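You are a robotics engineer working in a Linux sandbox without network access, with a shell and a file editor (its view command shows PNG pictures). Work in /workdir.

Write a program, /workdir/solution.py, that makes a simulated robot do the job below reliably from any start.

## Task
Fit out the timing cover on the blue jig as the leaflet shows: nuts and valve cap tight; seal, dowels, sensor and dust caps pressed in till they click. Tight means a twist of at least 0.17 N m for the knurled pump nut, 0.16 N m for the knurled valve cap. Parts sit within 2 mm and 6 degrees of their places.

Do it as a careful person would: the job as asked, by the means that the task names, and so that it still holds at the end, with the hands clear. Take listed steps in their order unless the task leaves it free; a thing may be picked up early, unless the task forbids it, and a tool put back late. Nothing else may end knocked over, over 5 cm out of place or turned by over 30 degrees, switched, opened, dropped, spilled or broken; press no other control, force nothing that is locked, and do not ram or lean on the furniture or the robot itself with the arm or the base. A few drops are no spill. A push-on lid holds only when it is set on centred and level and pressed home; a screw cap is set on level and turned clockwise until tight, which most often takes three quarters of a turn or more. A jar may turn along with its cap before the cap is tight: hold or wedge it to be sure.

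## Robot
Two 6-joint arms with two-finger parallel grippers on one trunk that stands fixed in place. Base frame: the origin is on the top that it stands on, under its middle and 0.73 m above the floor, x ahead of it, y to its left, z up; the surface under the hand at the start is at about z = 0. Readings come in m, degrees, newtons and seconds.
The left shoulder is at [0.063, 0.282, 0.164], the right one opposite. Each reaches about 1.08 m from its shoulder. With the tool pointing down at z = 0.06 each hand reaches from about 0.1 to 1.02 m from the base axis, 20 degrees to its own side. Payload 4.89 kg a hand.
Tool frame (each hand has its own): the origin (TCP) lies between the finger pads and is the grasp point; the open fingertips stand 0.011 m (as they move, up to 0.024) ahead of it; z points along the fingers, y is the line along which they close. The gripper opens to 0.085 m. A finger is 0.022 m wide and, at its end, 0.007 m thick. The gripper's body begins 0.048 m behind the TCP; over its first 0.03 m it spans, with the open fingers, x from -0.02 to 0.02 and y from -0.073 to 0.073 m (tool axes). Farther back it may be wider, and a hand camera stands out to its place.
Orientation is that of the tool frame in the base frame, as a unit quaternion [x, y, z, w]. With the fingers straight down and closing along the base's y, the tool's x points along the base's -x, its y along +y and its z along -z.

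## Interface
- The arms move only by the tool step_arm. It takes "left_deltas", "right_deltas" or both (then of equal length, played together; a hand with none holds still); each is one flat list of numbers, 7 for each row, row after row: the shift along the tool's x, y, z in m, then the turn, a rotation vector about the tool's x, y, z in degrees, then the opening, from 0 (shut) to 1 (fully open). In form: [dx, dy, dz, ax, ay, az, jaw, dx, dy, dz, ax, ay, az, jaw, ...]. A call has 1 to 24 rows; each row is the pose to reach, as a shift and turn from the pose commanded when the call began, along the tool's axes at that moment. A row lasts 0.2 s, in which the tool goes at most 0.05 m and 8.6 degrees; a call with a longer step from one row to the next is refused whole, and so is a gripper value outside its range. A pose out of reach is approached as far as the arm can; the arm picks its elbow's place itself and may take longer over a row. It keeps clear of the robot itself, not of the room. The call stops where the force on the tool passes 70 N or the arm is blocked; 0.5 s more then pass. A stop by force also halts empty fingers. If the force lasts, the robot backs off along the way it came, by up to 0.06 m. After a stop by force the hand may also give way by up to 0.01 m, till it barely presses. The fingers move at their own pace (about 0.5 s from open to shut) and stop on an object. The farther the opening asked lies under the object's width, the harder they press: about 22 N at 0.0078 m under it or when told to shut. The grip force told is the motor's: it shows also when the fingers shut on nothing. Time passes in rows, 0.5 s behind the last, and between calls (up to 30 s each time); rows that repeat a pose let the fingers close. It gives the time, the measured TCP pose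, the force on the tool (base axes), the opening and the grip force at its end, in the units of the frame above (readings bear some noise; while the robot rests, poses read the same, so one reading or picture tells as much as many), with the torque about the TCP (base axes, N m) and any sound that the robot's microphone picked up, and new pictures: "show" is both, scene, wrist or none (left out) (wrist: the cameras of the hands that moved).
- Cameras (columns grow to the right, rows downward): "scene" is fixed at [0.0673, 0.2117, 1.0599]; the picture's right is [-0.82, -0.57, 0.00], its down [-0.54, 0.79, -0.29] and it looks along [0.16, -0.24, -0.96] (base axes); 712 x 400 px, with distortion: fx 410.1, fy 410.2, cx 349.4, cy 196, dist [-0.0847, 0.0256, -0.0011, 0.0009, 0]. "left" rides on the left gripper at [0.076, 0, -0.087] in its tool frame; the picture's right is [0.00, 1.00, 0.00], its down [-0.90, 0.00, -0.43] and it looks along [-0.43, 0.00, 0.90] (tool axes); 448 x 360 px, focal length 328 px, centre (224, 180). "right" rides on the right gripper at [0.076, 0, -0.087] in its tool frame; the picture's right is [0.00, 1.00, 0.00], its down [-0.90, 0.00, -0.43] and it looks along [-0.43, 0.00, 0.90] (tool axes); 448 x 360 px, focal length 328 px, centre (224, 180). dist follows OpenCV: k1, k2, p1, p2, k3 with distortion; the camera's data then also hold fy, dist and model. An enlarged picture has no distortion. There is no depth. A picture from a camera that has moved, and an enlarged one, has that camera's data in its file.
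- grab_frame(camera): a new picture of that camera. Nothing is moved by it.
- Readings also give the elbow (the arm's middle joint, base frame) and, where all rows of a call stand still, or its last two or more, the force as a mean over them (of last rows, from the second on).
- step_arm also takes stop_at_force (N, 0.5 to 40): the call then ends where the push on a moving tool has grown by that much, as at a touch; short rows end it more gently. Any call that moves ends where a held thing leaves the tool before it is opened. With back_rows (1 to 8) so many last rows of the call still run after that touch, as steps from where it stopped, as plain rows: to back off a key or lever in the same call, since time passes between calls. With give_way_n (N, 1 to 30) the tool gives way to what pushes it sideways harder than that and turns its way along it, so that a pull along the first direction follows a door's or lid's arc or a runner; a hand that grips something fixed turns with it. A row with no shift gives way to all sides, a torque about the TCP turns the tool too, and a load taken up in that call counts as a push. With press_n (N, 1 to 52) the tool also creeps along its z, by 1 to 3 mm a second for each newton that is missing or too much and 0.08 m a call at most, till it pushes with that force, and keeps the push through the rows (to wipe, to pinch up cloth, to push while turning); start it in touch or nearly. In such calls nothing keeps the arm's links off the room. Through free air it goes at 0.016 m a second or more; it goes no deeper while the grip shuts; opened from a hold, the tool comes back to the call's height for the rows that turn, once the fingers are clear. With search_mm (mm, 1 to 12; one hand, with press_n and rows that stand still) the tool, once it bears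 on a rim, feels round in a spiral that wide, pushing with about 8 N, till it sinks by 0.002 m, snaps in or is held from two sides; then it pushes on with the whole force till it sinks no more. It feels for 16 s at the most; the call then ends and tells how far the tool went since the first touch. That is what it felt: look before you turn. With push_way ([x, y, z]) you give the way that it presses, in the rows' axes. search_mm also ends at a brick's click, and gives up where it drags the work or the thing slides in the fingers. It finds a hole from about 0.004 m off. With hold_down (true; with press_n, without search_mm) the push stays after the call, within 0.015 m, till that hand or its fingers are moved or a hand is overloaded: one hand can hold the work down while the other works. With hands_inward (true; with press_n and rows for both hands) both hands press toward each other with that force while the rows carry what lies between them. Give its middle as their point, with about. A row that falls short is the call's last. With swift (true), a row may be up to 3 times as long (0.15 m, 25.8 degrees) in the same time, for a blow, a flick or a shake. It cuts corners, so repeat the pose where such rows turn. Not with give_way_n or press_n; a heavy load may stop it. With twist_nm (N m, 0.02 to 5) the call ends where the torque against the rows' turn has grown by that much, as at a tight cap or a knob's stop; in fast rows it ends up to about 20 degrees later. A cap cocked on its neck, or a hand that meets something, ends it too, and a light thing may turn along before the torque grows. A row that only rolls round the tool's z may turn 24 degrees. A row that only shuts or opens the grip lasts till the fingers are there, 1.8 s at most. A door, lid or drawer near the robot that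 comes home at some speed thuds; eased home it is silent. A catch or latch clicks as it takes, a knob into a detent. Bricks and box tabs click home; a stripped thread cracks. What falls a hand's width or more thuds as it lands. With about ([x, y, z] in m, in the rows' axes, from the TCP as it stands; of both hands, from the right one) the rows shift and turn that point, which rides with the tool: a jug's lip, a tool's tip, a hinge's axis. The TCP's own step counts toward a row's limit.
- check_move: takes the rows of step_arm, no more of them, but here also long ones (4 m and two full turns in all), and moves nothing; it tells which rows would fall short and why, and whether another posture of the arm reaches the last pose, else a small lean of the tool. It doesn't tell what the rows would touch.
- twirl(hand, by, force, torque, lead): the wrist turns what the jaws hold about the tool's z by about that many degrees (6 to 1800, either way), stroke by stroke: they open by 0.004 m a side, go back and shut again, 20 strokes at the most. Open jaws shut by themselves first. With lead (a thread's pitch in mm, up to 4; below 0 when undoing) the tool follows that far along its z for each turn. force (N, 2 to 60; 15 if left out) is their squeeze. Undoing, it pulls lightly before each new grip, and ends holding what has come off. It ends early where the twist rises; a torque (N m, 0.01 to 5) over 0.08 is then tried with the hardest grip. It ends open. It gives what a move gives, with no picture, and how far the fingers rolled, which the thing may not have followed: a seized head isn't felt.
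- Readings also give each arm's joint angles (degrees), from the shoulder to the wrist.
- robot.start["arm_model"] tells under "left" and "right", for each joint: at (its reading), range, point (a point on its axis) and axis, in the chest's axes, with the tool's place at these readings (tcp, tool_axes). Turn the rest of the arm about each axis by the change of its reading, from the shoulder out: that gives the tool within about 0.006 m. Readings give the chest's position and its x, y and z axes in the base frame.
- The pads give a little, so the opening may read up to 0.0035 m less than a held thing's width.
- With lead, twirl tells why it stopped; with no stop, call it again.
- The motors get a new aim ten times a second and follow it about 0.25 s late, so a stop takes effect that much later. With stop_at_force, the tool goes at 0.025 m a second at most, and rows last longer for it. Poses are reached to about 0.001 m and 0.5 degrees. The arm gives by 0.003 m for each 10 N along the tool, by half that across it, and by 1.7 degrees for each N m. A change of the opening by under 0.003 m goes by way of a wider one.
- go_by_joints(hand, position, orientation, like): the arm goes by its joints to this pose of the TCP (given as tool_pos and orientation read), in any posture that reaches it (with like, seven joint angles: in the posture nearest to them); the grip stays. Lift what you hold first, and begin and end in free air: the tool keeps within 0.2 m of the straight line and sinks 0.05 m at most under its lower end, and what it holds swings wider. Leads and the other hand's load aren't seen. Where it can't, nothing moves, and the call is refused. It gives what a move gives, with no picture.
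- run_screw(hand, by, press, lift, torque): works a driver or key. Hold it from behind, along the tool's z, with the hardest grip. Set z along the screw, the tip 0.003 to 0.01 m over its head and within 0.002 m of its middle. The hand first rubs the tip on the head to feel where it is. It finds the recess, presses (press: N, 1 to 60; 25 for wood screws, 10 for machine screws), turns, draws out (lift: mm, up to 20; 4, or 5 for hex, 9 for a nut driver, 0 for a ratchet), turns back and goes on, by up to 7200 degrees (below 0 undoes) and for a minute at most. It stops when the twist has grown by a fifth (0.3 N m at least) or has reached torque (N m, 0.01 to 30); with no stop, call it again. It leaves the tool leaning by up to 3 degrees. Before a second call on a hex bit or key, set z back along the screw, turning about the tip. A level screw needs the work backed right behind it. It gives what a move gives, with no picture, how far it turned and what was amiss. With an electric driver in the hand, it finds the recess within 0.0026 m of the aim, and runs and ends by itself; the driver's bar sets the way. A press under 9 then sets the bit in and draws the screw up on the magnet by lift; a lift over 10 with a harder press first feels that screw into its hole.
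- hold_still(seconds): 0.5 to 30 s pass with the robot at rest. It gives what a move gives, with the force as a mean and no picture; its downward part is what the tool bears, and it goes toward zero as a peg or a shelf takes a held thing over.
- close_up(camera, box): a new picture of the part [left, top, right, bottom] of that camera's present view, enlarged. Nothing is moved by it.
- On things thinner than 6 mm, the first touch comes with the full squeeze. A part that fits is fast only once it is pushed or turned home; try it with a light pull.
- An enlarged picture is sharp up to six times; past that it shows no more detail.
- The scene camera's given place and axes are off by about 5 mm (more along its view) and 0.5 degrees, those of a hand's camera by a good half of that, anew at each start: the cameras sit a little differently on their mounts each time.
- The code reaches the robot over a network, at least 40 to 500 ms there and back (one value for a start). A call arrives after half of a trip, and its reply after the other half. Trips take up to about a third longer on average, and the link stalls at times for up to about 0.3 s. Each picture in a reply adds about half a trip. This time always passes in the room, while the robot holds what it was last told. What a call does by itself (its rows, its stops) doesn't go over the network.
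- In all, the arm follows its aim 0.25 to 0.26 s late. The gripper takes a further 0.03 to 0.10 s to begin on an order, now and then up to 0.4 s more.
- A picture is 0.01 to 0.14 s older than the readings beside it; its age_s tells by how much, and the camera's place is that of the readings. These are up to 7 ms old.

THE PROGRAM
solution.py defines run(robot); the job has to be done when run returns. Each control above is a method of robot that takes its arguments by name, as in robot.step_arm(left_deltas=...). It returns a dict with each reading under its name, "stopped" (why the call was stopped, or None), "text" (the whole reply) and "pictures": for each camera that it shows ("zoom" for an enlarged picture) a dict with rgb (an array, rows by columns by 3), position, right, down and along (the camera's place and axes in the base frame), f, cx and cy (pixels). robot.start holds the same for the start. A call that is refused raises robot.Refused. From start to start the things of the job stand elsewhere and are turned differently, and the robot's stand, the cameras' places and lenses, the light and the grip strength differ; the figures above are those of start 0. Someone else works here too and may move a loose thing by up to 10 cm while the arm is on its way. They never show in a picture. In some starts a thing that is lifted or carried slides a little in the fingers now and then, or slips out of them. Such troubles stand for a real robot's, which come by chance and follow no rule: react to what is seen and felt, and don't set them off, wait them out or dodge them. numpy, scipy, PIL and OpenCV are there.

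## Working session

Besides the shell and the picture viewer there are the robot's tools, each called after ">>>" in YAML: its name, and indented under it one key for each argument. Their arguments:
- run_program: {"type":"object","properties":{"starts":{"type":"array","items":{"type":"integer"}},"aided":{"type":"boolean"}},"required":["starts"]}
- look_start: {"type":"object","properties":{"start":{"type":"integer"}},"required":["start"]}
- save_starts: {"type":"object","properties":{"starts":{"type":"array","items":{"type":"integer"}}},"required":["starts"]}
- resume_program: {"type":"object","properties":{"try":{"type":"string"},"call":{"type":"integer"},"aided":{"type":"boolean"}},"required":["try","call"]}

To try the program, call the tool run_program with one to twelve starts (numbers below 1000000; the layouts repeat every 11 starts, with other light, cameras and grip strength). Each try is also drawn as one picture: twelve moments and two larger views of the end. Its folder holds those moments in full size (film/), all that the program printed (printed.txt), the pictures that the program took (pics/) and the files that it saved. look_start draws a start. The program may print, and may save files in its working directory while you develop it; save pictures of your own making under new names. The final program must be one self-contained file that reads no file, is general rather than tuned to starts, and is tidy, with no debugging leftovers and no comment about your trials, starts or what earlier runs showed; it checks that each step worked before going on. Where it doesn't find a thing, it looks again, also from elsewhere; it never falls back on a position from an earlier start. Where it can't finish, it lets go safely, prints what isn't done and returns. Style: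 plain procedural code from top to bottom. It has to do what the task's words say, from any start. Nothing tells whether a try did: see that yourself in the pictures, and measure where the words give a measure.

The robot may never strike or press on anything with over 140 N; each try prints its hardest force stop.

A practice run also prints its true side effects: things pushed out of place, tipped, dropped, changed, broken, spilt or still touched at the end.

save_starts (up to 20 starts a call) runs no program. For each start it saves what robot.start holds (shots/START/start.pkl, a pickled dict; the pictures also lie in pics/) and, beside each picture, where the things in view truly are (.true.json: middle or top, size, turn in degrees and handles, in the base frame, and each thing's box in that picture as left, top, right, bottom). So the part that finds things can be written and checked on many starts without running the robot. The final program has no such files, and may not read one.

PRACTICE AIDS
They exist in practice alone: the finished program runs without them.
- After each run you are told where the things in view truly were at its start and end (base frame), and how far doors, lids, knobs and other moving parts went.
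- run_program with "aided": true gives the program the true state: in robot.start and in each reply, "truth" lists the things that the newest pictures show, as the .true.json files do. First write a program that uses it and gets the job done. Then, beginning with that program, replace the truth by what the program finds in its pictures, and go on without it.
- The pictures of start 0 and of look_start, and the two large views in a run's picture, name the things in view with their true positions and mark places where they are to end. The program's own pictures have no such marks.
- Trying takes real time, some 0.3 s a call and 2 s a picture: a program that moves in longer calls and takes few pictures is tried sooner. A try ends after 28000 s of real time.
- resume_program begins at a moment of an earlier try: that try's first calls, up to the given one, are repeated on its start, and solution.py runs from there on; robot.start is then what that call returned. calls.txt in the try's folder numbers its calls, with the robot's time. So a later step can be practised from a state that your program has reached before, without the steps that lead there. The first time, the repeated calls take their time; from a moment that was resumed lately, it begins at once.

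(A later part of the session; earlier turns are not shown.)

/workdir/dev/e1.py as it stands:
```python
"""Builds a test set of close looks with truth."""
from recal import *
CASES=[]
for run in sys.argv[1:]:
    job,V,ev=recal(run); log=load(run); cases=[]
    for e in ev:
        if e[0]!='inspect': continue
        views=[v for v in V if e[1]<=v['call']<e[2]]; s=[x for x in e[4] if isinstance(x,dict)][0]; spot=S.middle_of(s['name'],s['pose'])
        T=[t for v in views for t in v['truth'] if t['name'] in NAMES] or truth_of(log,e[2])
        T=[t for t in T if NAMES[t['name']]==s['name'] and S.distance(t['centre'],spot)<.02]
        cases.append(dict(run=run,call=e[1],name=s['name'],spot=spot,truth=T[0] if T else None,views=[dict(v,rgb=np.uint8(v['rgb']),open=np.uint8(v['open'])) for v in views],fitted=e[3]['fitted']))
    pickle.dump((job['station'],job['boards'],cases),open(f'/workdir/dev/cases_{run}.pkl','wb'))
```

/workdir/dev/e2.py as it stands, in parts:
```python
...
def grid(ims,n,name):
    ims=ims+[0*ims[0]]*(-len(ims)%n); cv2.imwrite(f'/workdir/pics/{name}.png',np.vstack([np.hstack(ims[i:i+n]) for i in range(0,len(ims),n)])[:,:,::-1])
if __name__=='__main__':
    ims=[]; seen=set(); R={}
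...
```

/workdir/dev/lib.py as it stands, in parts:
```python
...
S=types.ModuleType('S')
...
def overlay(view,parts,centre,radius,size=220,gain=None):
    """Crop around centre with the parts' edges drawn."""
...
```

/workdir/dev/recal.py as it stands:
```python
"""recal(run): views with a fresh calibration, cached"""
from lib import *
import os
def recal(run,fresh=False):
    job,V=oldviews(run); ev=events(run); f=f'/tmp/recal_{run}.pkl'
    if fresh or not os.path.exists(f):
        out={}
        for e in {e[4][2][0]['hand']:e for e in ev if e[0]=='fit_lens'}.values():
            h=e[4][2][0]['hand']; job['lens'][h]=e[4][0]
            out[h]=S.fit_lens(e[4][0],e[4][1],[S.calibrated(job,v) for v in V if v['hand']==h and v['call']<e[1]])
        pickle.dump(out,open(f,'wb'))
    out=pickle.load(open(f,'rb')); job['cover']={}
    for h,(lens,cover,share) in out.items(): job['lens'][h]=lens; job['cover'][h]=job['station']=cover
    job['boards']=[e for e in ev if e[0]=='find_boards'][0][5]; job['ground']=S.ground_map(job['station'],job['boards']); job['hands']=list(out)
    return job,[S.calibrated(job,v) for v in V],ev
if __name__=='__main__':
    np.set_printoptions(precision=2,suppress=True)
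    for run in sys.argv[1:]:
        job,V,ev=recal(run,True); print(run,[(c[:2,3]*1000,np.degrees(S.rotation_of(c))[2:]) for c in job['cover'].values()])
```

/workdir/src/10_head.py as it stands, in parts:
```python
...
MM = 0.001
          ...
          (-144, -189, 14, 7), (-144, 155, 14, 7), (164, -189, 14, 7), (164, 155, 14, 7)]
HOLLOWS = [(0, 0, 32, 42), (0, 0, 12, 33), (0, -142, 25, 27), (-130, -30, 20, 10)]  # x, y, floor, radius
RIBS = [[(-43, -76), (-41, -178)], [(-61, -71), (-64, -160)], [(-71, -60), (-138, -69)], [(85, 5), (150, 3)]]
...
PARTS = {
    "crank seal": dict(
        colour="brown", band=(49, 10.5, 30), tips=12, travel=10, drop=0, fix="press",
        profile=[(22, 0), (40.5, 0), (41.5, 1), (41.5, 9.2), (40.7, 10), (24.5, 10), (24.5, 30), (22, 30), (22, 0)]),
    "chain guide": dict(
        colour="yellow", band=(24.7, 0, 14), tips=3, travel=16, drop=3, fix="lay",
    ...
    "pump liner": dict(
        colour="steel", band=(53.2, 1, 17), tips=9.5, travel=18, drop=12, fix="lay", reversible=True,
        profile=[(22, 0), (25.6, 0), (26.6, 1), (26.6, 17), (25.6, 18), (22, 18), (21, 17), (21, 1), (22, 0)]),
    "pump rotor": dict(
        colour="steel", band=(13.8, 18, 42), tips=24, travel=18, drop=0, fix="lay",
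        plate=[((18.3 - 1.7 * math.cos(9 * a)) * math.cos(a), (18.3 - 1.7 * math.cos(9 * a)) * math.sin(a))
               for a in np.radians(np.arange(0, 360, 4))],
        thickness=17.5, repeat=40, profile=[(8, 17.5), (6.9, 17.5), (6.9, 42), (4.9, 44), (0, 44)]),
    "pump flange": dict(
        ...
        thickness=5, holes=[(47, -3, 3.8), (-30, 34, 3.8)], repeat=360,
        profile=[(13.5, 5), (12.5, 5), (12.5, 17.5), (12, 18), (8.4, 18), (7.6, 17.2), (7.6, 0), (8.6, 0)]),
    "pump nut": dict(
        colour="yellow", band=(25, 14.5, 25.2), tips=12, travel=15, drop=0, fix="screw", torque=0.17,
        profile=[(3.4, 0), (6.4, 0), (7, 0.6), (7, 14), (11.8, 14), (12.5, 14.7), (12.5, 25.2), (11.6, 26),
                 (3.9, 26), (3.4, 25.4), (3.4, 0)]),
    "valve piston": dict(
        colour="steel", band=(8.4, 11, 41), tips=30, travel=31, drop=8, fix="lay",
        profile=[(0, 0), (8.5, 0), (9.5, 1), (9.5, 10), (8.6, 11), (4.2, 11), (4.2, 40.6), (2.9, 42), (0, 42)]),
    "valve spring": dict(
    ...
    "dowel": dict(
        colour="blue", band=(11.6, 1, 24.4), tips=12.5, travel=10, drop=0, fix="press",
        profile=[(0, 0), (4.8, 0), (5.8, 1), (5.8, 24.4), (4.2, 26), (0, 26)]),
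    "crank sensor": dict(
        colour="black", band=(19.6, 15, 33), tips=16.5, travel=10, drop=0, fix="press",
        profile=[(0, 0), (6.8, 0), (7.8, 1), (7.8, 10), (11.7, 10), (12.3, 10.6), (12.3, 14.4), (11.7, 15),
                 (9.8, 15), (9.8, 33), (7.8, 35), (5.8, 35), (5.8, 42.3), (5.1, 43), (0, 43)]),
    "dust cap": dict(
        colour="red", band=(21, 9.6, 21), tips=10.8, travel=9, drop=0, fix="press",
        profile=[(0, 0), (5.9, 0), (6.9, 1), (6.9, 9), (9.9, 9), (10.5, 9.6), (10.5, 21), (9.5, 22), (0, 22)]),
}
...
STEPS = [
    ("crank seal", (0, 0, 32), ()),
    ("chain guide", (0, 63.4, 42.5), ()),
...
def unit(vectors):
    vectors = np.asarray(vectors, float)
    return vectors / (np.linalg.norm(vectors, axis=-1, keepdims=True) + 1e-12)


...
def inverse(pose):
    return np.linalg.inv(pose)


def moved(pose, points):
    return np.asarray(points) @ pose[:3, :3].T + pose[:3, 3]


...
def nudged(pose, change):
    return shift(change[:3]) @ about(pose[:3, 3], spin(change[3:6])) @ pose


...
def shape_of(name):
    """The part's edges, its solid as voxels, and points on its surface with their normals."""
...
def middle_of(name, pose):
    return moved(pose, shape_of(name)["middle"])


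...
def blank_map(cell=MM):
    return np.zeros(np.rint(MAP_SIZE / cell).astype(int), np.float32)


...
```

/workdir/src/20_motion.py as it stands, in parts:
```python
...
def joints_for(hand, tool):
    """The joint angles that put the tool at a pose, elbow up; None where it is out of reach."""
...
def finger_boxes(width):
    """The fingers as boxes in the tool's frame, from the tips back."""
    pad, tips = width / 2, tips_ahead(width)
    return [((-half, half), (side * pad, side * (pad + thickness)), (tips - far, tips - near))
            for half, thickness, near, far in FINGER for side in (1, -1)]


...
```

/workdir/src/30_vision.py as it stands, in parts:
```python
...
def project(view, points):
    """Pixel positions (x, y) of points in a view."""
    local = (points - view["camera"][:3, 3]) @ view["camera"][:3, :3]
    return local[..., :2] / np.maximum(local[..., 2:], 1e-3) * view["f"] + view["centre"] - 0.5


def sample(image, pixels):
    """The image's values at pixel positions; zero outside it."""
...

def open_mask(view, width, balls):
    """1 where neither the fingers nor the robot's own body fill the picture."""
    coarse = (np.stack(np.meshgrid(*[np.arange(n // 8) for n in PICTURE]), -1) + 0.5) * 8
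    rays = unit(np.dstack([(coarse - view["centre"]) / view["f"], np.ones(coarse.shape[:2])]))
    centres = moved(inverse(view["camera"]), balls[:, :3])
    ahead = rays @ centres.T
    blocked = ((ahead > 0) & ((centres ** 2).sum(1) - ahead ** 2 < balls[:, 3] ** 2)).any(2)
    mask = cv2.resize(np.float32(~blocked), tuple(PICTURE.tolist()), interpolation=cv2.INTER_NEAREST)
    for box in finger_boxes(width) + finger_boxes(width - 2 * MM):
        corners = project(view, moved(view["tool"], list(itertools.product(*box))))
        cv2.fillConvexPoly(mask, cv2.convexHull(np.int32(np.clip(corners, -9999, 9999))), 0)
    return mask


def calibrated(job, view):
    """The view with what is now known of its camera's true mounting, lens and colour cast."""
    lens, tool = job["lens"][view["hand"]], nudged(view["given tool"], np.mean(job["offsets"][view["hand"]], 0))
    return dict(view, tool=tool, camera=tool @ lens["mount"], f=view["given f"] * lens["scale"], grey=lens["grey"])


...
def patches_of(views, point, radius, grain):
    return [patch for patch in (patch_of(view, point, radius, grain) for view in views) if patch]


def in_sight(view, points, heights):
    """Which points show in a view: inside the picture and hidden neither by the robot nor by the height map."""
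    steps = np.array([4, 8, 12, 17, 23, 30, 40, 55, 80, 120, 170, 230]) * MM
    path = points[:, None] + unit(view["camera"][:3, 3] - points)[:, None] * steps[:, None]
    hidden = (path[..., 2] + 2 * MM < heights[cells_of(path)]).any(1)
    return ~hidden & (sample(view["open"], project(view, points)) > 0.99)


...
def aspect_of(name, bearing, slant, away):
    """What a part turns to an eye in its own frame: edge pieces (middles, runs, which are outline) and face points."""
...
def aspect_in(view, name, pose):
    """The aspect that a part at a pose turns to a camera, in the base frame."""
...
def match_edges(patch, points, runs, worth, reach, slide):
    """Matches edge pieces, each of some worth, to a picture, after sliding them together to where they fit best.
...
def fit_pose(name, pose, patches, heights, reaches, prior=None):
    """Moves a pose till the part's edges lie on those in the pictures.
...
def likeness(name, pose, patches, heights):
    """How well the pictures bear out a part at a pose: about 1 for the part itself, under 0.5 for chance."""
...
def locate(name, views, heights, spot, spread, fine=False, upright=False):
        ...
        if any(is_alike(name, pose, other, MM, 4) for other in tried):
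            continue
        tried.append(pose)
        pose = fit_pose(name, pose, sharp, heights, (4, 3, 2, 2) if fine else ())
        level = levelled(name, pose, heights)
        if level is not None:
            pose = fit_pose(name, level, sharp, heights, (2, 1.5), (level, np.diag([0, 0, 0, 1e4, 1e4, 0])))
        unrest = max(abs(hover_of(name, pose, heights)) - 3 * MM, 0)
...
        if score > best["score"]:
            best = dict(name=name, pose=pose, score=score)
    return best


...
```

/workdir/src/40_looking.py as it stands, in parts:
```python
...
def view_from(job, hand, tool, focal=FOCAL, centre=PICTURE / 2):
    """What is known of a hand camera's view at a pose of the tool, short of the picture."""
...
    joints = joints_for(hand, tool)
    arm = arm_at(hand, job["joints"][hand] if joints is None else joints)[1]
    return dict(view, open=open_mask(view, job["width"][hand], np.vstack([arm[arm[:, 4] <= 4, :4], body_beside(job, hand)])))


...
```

View /workdir/pics/e2.png

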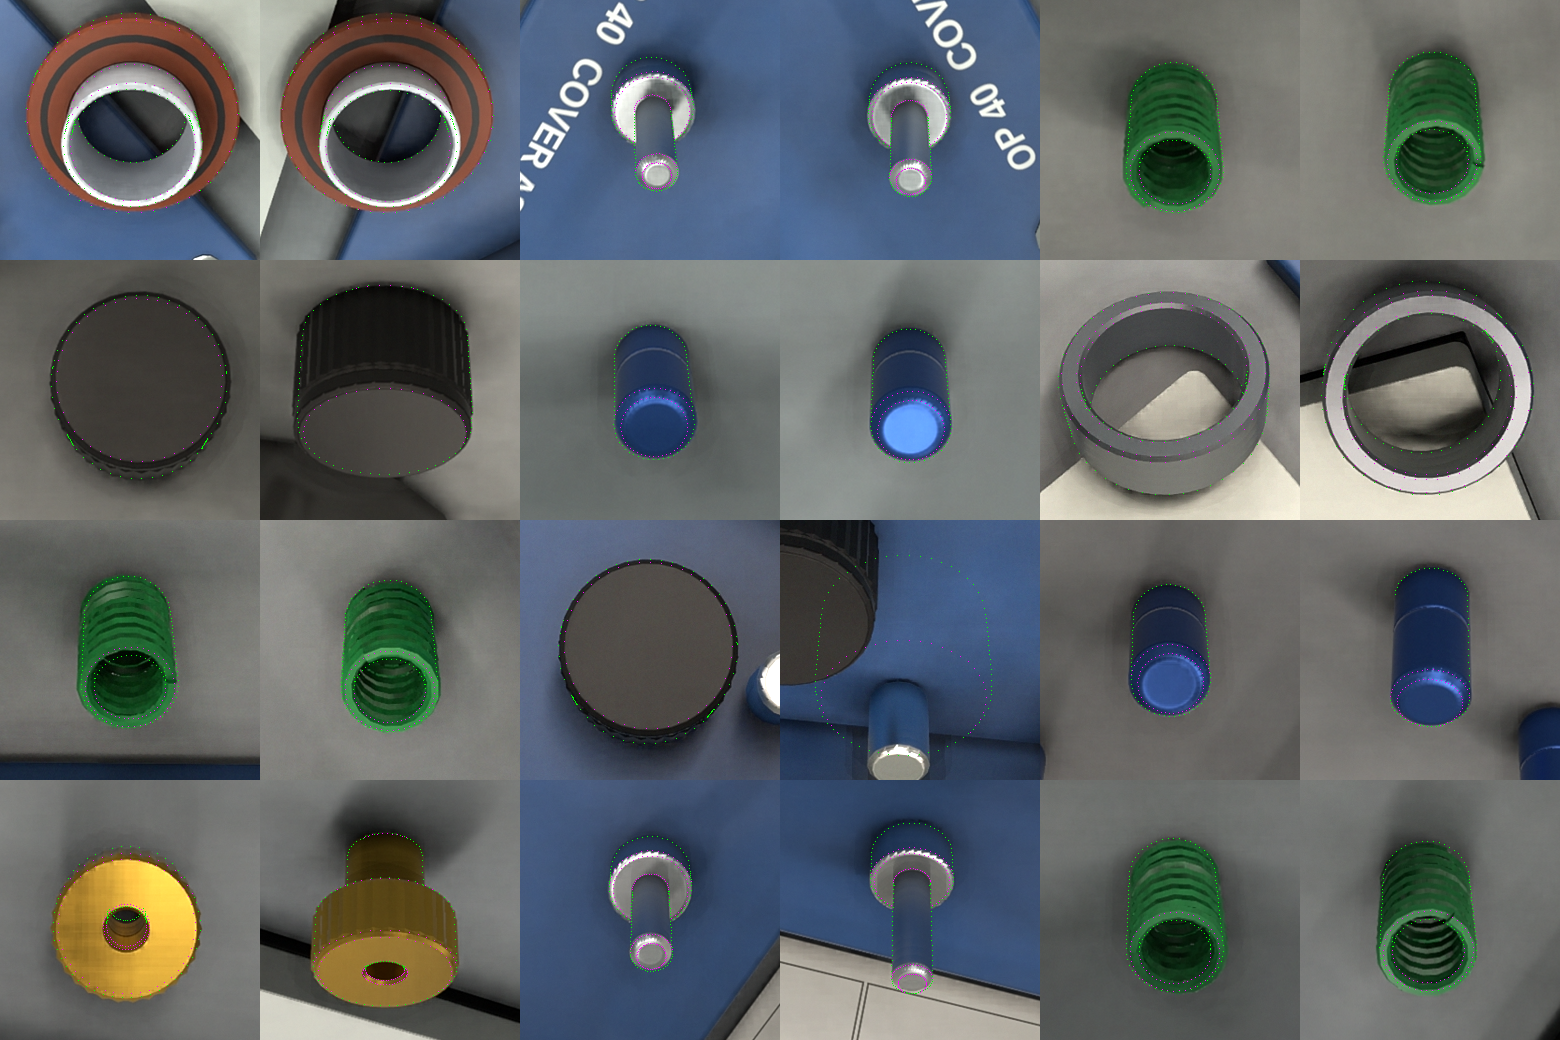

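```bash
cd /workdir/dev && cat > ba2.py <<'E'
"""Refines turned profiles from inspect + hover + grasp views."""
from recal import *
from e2 import grid
np.set_printoptions(precision=1,suppress=True,linewidth=200)
def gather(runs):
  C={}
  for run in runs:
    job,V,ev=recal(run); last=None
    for e in ev:
        if e[0]=='inspect': last=e
        if e[0]=='pick_up' and e[5] is True:
            part=e[4][0]; views=[v for v in V if last[1]<=v['call']<e[2]]
            C.setdefault(part['name'],[]).append([part['pose'],views])
  return C
def refine(name,cs,H,show=[]):
    p0=np.array(S.PARTS[name]['profile'],float); n=len(p0); closed=(p0[0]==p0[-1]).all()
    r=S.shape_of(name)['radius']; PP=[S.patches_of(v,S.middle_of(name,p),r+.01,r/90) for p,v in cs]
    for c,patches in zip(cs,PP): c[0]=S.fit_pose(name,c[0],patches,H,(6,4,3))
    for reach in (5,4,3,3,2,2):
        prof=np.array(S.PARTS[name]['profile'],float); size=2*n+6*len(cs)+3*sum(map(len,PP)); N=np.zeros((size,size)); R=np.zeros(size); o=2*n+6*len(cs)
        N[np.diag_indices(size)]=[(.3*MM)**-2]*(2*n)+[1]*(6*len(cs))+[(.05*MM)**-2]*(size-o); R[:2*n]=-(prof-p0).ravel()*MM/(.3*MM)**2
        for k in range(n):
            if p0[k,1]==0: N[2*k+1,2*k+1]=1e14
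            if p0[k,0]==0: N[2*k,2*k]=1e14
        def tie(i,j): N[i,i]+=1e12;N[j,j]+=1e12;N[i,j]-=1e12;N[j,i]-=1e12
        for k in range(n-1):
            for a in (0,1):
                if p0[k,a]==p0[k+1,a]: tie(2*k+a,2*k+2+a)
        if closed: tie(0,2*n-2); tie(1,2*n-1)
        for ci,((pose,_),patches) in enumerate(zip(cs,PP)):
            for patch in patches:
                pts,runs,outl,_=S.aspect_in(patch,name,pose); m,w,sl,*_=S.match_edges(patch,pts,runs,S.in_sight(patch,pts,H)*np.where(outl,1,.6),reach,3)
                L=S.moved(S.inverse(pose),pts); rz=np.c_[np.hypot(L[:,0],L[:,1]),L[:,2]]/MM; rad=S.unit(L*(1,1,0))@pose[:3,:3].T
                a,d=prof[:-1],np.diff(prof,axis=0); t=np.clip(((rz[:,None]-a)*d).sum(2)/(d*d).sum(1),0,1); e=np.linalg.norm(a+t[...,None]*d-rz[:,None],axis=2); k=e.argmin(1); i=np.arange(len(pts)); t=t[i,k]; on=e[i,k]<.2
                rows=np.zeros((len(pts),size))
                for kk,ww in ((k,1-t),(k+1,t)): rows[i,2*kk]+=on*ww*(sl*rad).sum(1); rows[i,2*kk+1]+=on*ww*(sl@pose[:3,2])
                rows[:,2*n+6*ci:2*n+6*ci+6]=np.hstack([sl,np.cross(pts-pose[:3,3],sl)]); rows[:,o:o+3]=sl; o+=3
                N+=(rows.T*w)@rows; R+=(rows.T*w)@m
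        x=np.linalg.solve(N,R); prof=prof+x[:2*n].reshape(n,2)/MM
        if closed: prof[-1]=prof[0]
        S.PARTS[name]['profile']=[tuple(p) for p in np.round(prof,2).tolist()]; S.shape_of.cache_clear(); S.aspect_of.cache_clear()
        for ci,c in enumerate(cs): c[0]=S.nudged(c[0],x[2*n+6*ci:2*n+6*ci+6])
    print(name,len(cs),[(round(a,1)+0,round(b,1)+0) for a,b in S.PARTS[name]['profile']],'foot z',np.array([c[0][2,3]*1000 for c in cs]))
if __name__=='__main__':
  C=gather([a for a in sys.argv[1:] if a[0]=='0']); H=S.blank_map(); ims=[]; only=[a for a in sys.argv[1:] if a[0]!='0']
  for name,cs in C.items():
    if 'profile' not in S.PARTS[name] or only and name.split()[-1] not in only: continue
    refine(name,cs,H); pose,views=cs[0]
    if name in('dowel','valve piston','dust cap','crank sensor','pump nut','crank seal') or only: ims.append(overlay(views[-1],[(name,pose)],S.middle_of(name,pose),S.shape_of(name)['radius']+2*MM,500))
  grid(ims,3,'ba2')
E
cd ..; python - <<'E'
p='src/10_head.py'; s=open(p).read()
s=s.replace("profile=[(0, 0), (4.8, 0), (5.8, 1), (5.8, 24.4), (4.2, 26), (0, 26)]","profile=[(0, 0), (4.8, 0), (5.8, 1), (5.8, 24), (3.8, 26), (0, 26)]").replace("(4.2, 40.6), (2.9, 42)","(4.2, 40), (2.3, 42)")
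open(p,'w').write(s)
E
cd dev; python ba2.py 009_start24 009_start28 009_start30
```

```text
crank seal 3 [(22.7, 0.0), (40.6, 0.0), (41.5, 0.7), (41.5, 8.8), (41.5, 8.9), (24.9, 8.9), (24.9, 29.6), (22.7, 29.6), (22.7, 0.0)] foot z [14.2 12.2 15.2]
pump liner 2 [(22.0, 0.0), (25.4, 0.0), (26.5, 1.0), (26.5, 16.6), (25.6, 18.5), (21.5, 18.5), (21.1, 16.9), (21.1, 0.3), (22.0, 0.0)] foot z [13.9 -0.2]
pump rotor 3 [(8.0, 17.5), (7.0, 17.5), (7.0, 41.6), (4.7, 43.6), (0.0, 43.6)] foot z [12.7 16.  12.5]
pump flange 3 [(13.5, 5.0), (12.3, 5.0), (12.3, 17.2), (12.0, 17.9), (8.4, 17.9), (8.1, 17.9), (8.1, 0.0), (8.6, 0.0)] foot z [ 0.3 15.5 15. ]
pump nut 5 [(3.9, 0.0), (6.5, 0.0), (7.3, 0.6), (7.3, 14.1), (11.8, 14.1), (12.9, 15.3), (12.9, 24.4), (11.9, 26.2), (4.0, 26.2), (3.9, 25.5), (3.9, 0.0)] foot z [15.2 -0.1  0.1 -0.  12.2]
dowel 2 [(0.0, 0.0), (4.8, 0.0), (6.0, 1.3), (6.0, 24.2), (3.9, 25.8), (0.0, 25.8)] foot z [-0.1  0. ]
dust cap 5 [(0.0, 0.0), (5.9, 0.0), (7.3, 1.4), (7.3, 9.0), (10.1, 9.0), (10.4, 9.2), (10.4, 20.7), (9.3, 22.2), (0.0, 22.2)] foot z [0.3 0.4 0.4 0.5 0.2]
valve piston 1 [(0.0, 0.0), (8.4, 0.0), (9.1, 1.4), (9.1, 9.6), (8.4, 11.3), (4.2, 11.3), (4.2, 40.1), (2.3, 41.6), (0.0, 41.6)] foot z [0.8]
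crank sensor 1 [(0.0, 0.0), (6.6, 0.0), (7.9, 1.1), (7.9, 10.0), (11.7, 10.0), (12.4, 10.6), (12.4, 14.5), (12.2, 15.2), (9.9, 15.2), (9.9, 32.5), (7.6, 34.5), (6.0, 34.5), (6.0, 42.6), (5.3, 43.1), (0.0, 43.1)] foot z [-0.1]
```

View /workdir/pics/ba2.png

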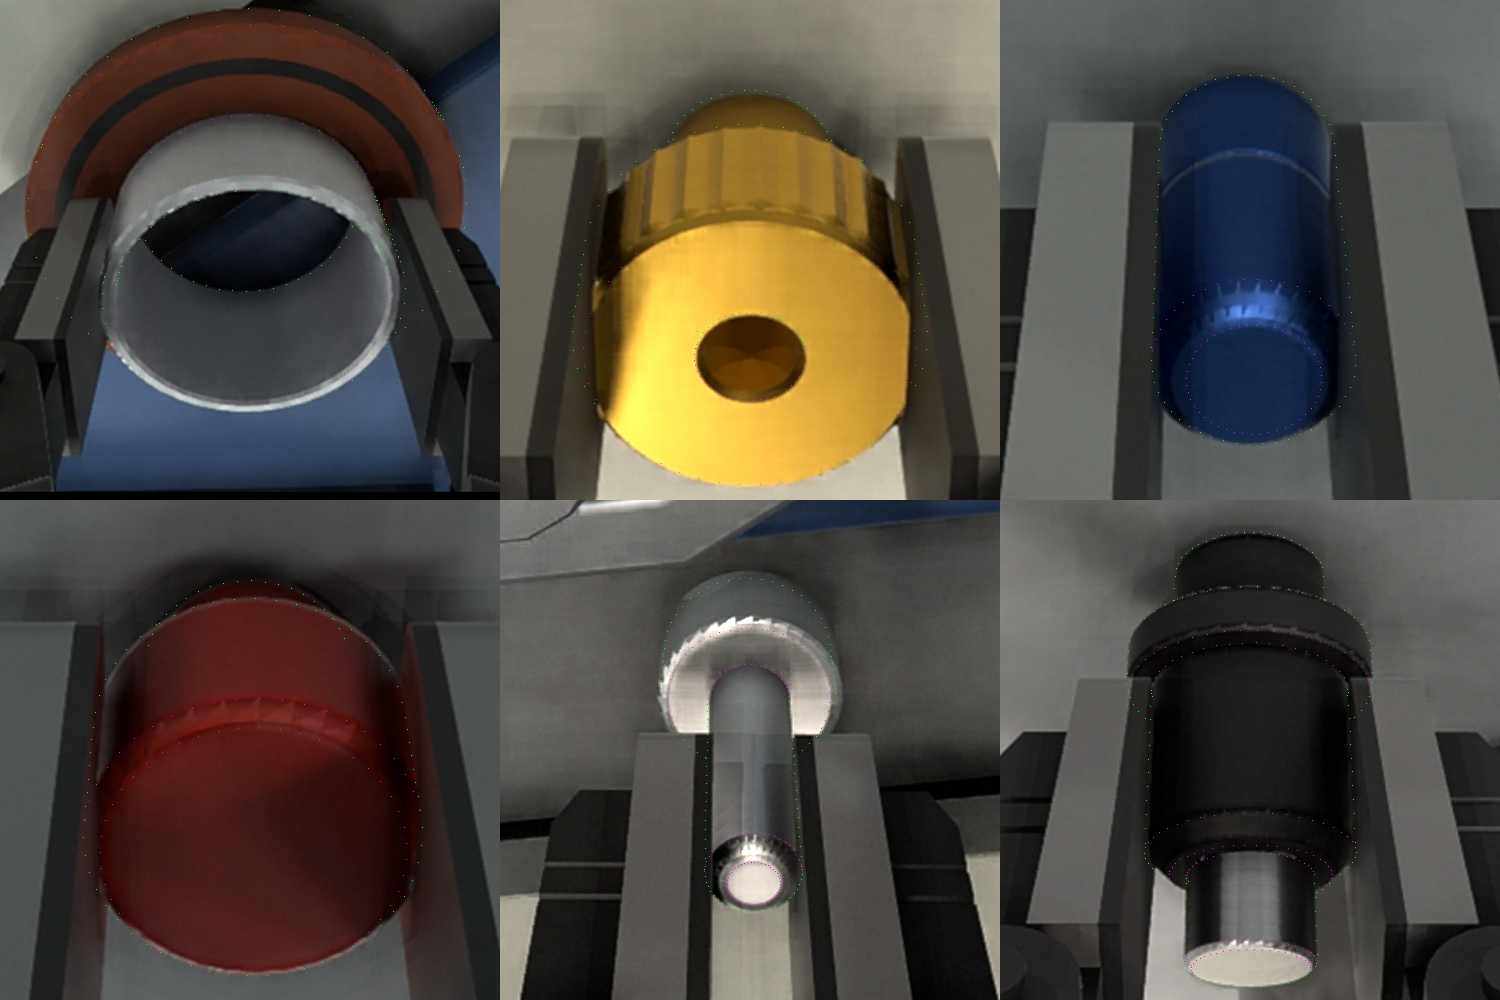

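```bash
cd /workdir; python - <<'E'
p='src/10_head.py'; s=open(p).read()
def rep(a,b):
    global s
    assert a in s,a
    s=s.replace(a,b)
rep("band=(49, 10.5, 30), tips=12, travel=10","band=(50, 9.5, 30), tips=11, travel=11")
rep("[(22, 0), (40.5, 0), (41.5, 1), (41.5, 9.2), (40.7, 10), (24.5, 10), (24.5, 30), (22, 30), (22, 0)]","[(22.6, 0), (40.6, 0), (41.5, 0.8), (41.5, 9), (25, 9), (25, 29.7), (22.6, 29.7), (22.6, 0)]")
rep("band=(53.2, 1, 17)","band=(53, 1, 17)")
rep("[(22, 0), (25.6, 0), (26.6, 1), (26.6, 17), (25.6, 18), (22, 18), (21, 17), (21, 1), (22, 0)]","[(21.2, 0), (25.5, 0), (26.5, 1.4), (26.5, 16.7), (25.5, 18.1), (21.2, 18.1), (21.2, 0)]")
rep("band=(13.8, 18, 42)","band=(14, 18, 42)")
rep("[(8, 17.5), (6.9, 17.5), (6.9, 42), (4.9, 44), (0, 44)]","[(8, 17.8), (7, 17.8), (7, 42), (4.7, 44), (0, 44)]"); rep("thickness=17.5","thickness=17.8")
rep("[(13.5, 5), (12.5, 5), (12.5, 17.5), (12, 18), (8.4, 18), (7.6, 17.2), (7.6, 0), (8.6, 0)]","[(13.5, 5), (12.4, 5), (12.4, 17.4), (12, 18), (8.1, 18), (8.1, 0), (9, 0)]")
rep("band=(25, 14.5, 25.2)","band=(25.8, 15, 24.6)")
rep("""[(3.4, 0), (6.4, 0), (7, 0.6), (7, 14), (11.8, 14), (12.5, 14.7), (12.5, 25.2), (11.6, 26),
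                 (3.9, 26), (3.4, 25.4), (3.4, 0)]""","""[(3.9, 0), (6.5, 0), (7.3, 0.6), (7.3, 14), (11.8, 14), (12.9, 15.3), (12.9, 24.4), (11.9, 26.1),
                 (3.9, 26.1), (3.9, 0)]""")
rep("[(0, 0), (8.5, 0), (9.5, 1), (9.5, 10), (8.6, 11), (4.2, 11), (4.2, 40), (2.3, 42), (0, 42)]","[(0, 0), (8.4, 0), (9.3, 1.4), (9.3, 10.2), (8.4, 11.8), (4.2, 11.8), (4.2, 40.4), (2.3, 42), (0, 42)]"); rep("band=(8.4, 11, 41)","band=(8.4, 12, 40.4)")
rep("band=(11.6, 1, 24.4)","band=(12, 1.3, 24.2)")
rep("[(0, 0), (4.8, 0), (5.8, 1), (5.8, 24), (3.8, 26), (0, 26)]","[(0, 0), (4.8, 0), (6, 1.3), (6, 9.9), (5.8, 10.1), (6, 10.3), (6, 24.2), (3.9, 25.9), (0, 25.9)]")
rep("band=(19.6, 15, 33)","band=(20, 15.2, 32.5)")
rep("""[(0, 0), (6.8, 0), (7.8, 1), (7.8, 10), (11.7, 10), (12.3, 10.6), (12.3, 14.4), (11.7, 15),
                 (9.8, 15), (9.8, 33), (7.8, 35), (5.8, 35), (5.8, 42.3), (5.1, 43), (0, 43)]""","""[(0, 0), (6.7, 0), (8, 1.2), (8, 10), (11.8, 10), (12.4, 10.6), (12.4, 14.9), (10, 15), (10, 32.5),
                 (7.6, 34.5), (6, 34.5), (6, 42.5), (5.3, 43), (0, 43)]""")
rep("[(0, 0), (5.9, 0), (6.9, 1), (6.9, 9), (9.9, 9), (10.5, 9.6), (10.5, 21), (9.5, 22), (0, 22)]","[(0, 0), (5.9, 0), (7.1, 1.3), (7.1, 9.3), (10.4, 9.4), (10.4, 21), (9.3, 22.4), (0, 22.4)]")
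rep('("crank seal", (0, 0, 32)','("crank seal", (0, 0, 31)'); rep("(0, 0, 32, 42)","(0, 0, 31, 42)")
open(p,'w').write(s)
p='src/30_vision.py'; s=open(p).read()
rep('''    return ~hidden & (sample(view["open"], project(view, points)) > 0.99)
''','''    _, aside, ahead = ((points - view["tool"][:3, 3]) @ view["tool"][:3, :3]).T
    in_hand = (abs(aside) < view["width"] / 2 - 0.4 * MM) & (ahead < 0.04)
    return ~hidden & (in_hand | (sample(view["open"], project(view, points)) > 0.99))
''')
rep("def open_mask(view, width, balls):","def open_mask(view, balls):"); rep("finger_boxes(width) + finger_boxes(width - 2 * MM)",'finger_boxes(view["width"]) + finger_boxes(view["width"] - 2 * MM)')
rep('''        score = likeness(name, pose, sharp, heights) - unrest / (50 * MM) - 0.04 * (level is None)
''','''        score = likeness(name, pose, coarse, heights)
        if fine:
            score += 0.3 * (likeness(name, pose, sharp, heights) - score)
        score -= unrest / (50 * MM) + 0.04 * (level is None or pose[2, 2] < 0)
''')
open(p,'w').write(s)
p='src/40_looking.py'; s=open(p).read()
rep('''    view = calibrated(job, {"hand": hand, "given tool": tool, "given f": focal, "centre": centre})
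    joints = joints_for(hand, tool)
''','''    view = {"hand": hand, "given tool": tool, "given f": focal, "centre": centre, "width": job["width"][hand]}
    view, joints = calibrated(job, view), joints_for(hand, tool)
'''); rep('open_mask(view, job["width"][hand], np','open_mask(view, np')
open(p,'w').write(s)
E
cd dev; python e1.py 009_start24 009_start28 009_start30; python e2.py
```

```text
crank seal 0.65 0.67 0.78 0.71
chain guide 0.89 0.79 0.79
pump liner 0.64 0.35(T19/26) 0.67
pump rotor 0.60 0.61 0.72
pump flange 0.76 0.70 0.66
pump nut 0.90 0.86 0.82 0.82 0.71 0.78
valve piston 0.54 0.38(false) 0.42(false) 0.61 0.55
valve spring 0.74 0.69 0.71 0.73
valve cap 0.63 0.58 0.66 0.27 0.61 0.47(false) 0.05(false) 0.60 0.57 0.57
dowel 0.77 0.78 0.76 0.76 0.76 0.74
crank sensor 0.70 0.72 0.71
dust cap 0.95 0.91 0.86 0.94 0.79 0.79
```

```bash
cd /workdir && ls && wc -l src/*.py dev/*.py && ls runs | tail -20 && cat build.sh
```

```text
build.sh
dev
pics
runs
shots
solution.py
src
start0
   362 src/10_head.py
   283 src/20_motion.py
   525 src/30_vision.py
   219 src/40_looking.py
   120 src/50_planning.py
    93 src/55_handling.py
    33 src/60_job.py
    16 dev/a1.py
    11 dev/a10.py
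    16 dev/a11.py
    14 dev/a12.py
     7 dev/a2.py
    19 dev/a3.py
    26 dev/a4.py
     8 dev/a5.py
    35 dev/a6.py
    39 dev/a7.py
    19 dev/a8.py
    20 dev/a9.py
    39 dev/ba0.py
    57 dev/ba1.py
    50 dev/ba2.py
    59 dev/collect1.py
    68 dev/collect2.py
    45 dev/collect3.py
    12 dev/e1.py
    19 dev/e2.py
    34 dev/fake.py
    48 dev/kin.py
    14 dev/layouts.py
    53 dev/lib.py
    16 dev/lint.py
    10 dev/rec.py
    19 dev/recal.py
    13 dev/show.py
    25 dev/t1.py
    30 dev/t2.py
    23 dev/t3.py
    14 dev/t4.py
    20 dev/t5.py
    26 dev/t6.py
    19 dev/t7.py
    61 dev/trace.py
    24 dev/util.py
    13 dev/v1.py
     8 dev/x1.py
    25 dev/x2.py
  2709 total
004_start4
004_start5
005_start17
006_start17
007_start22
007_start23
007_start24
007_start25
007_start26
007_start27
007_start28
007_start29
007_start30
007_start31
007_start32
008_start22
009_start24
009_start28
009_start30
010_start23
#!/bin/sh
# build.sh [dev [extra.py]] : joins src into solution.py
cd /workdir
cat src/[0-9]*.py > solution.py
[ "$1" = dev ] && cat dev/trace.py $2 >> solution.py
python -c "import ast;ast.parse(open('solution.py').read())" && wc -l solution.py
```

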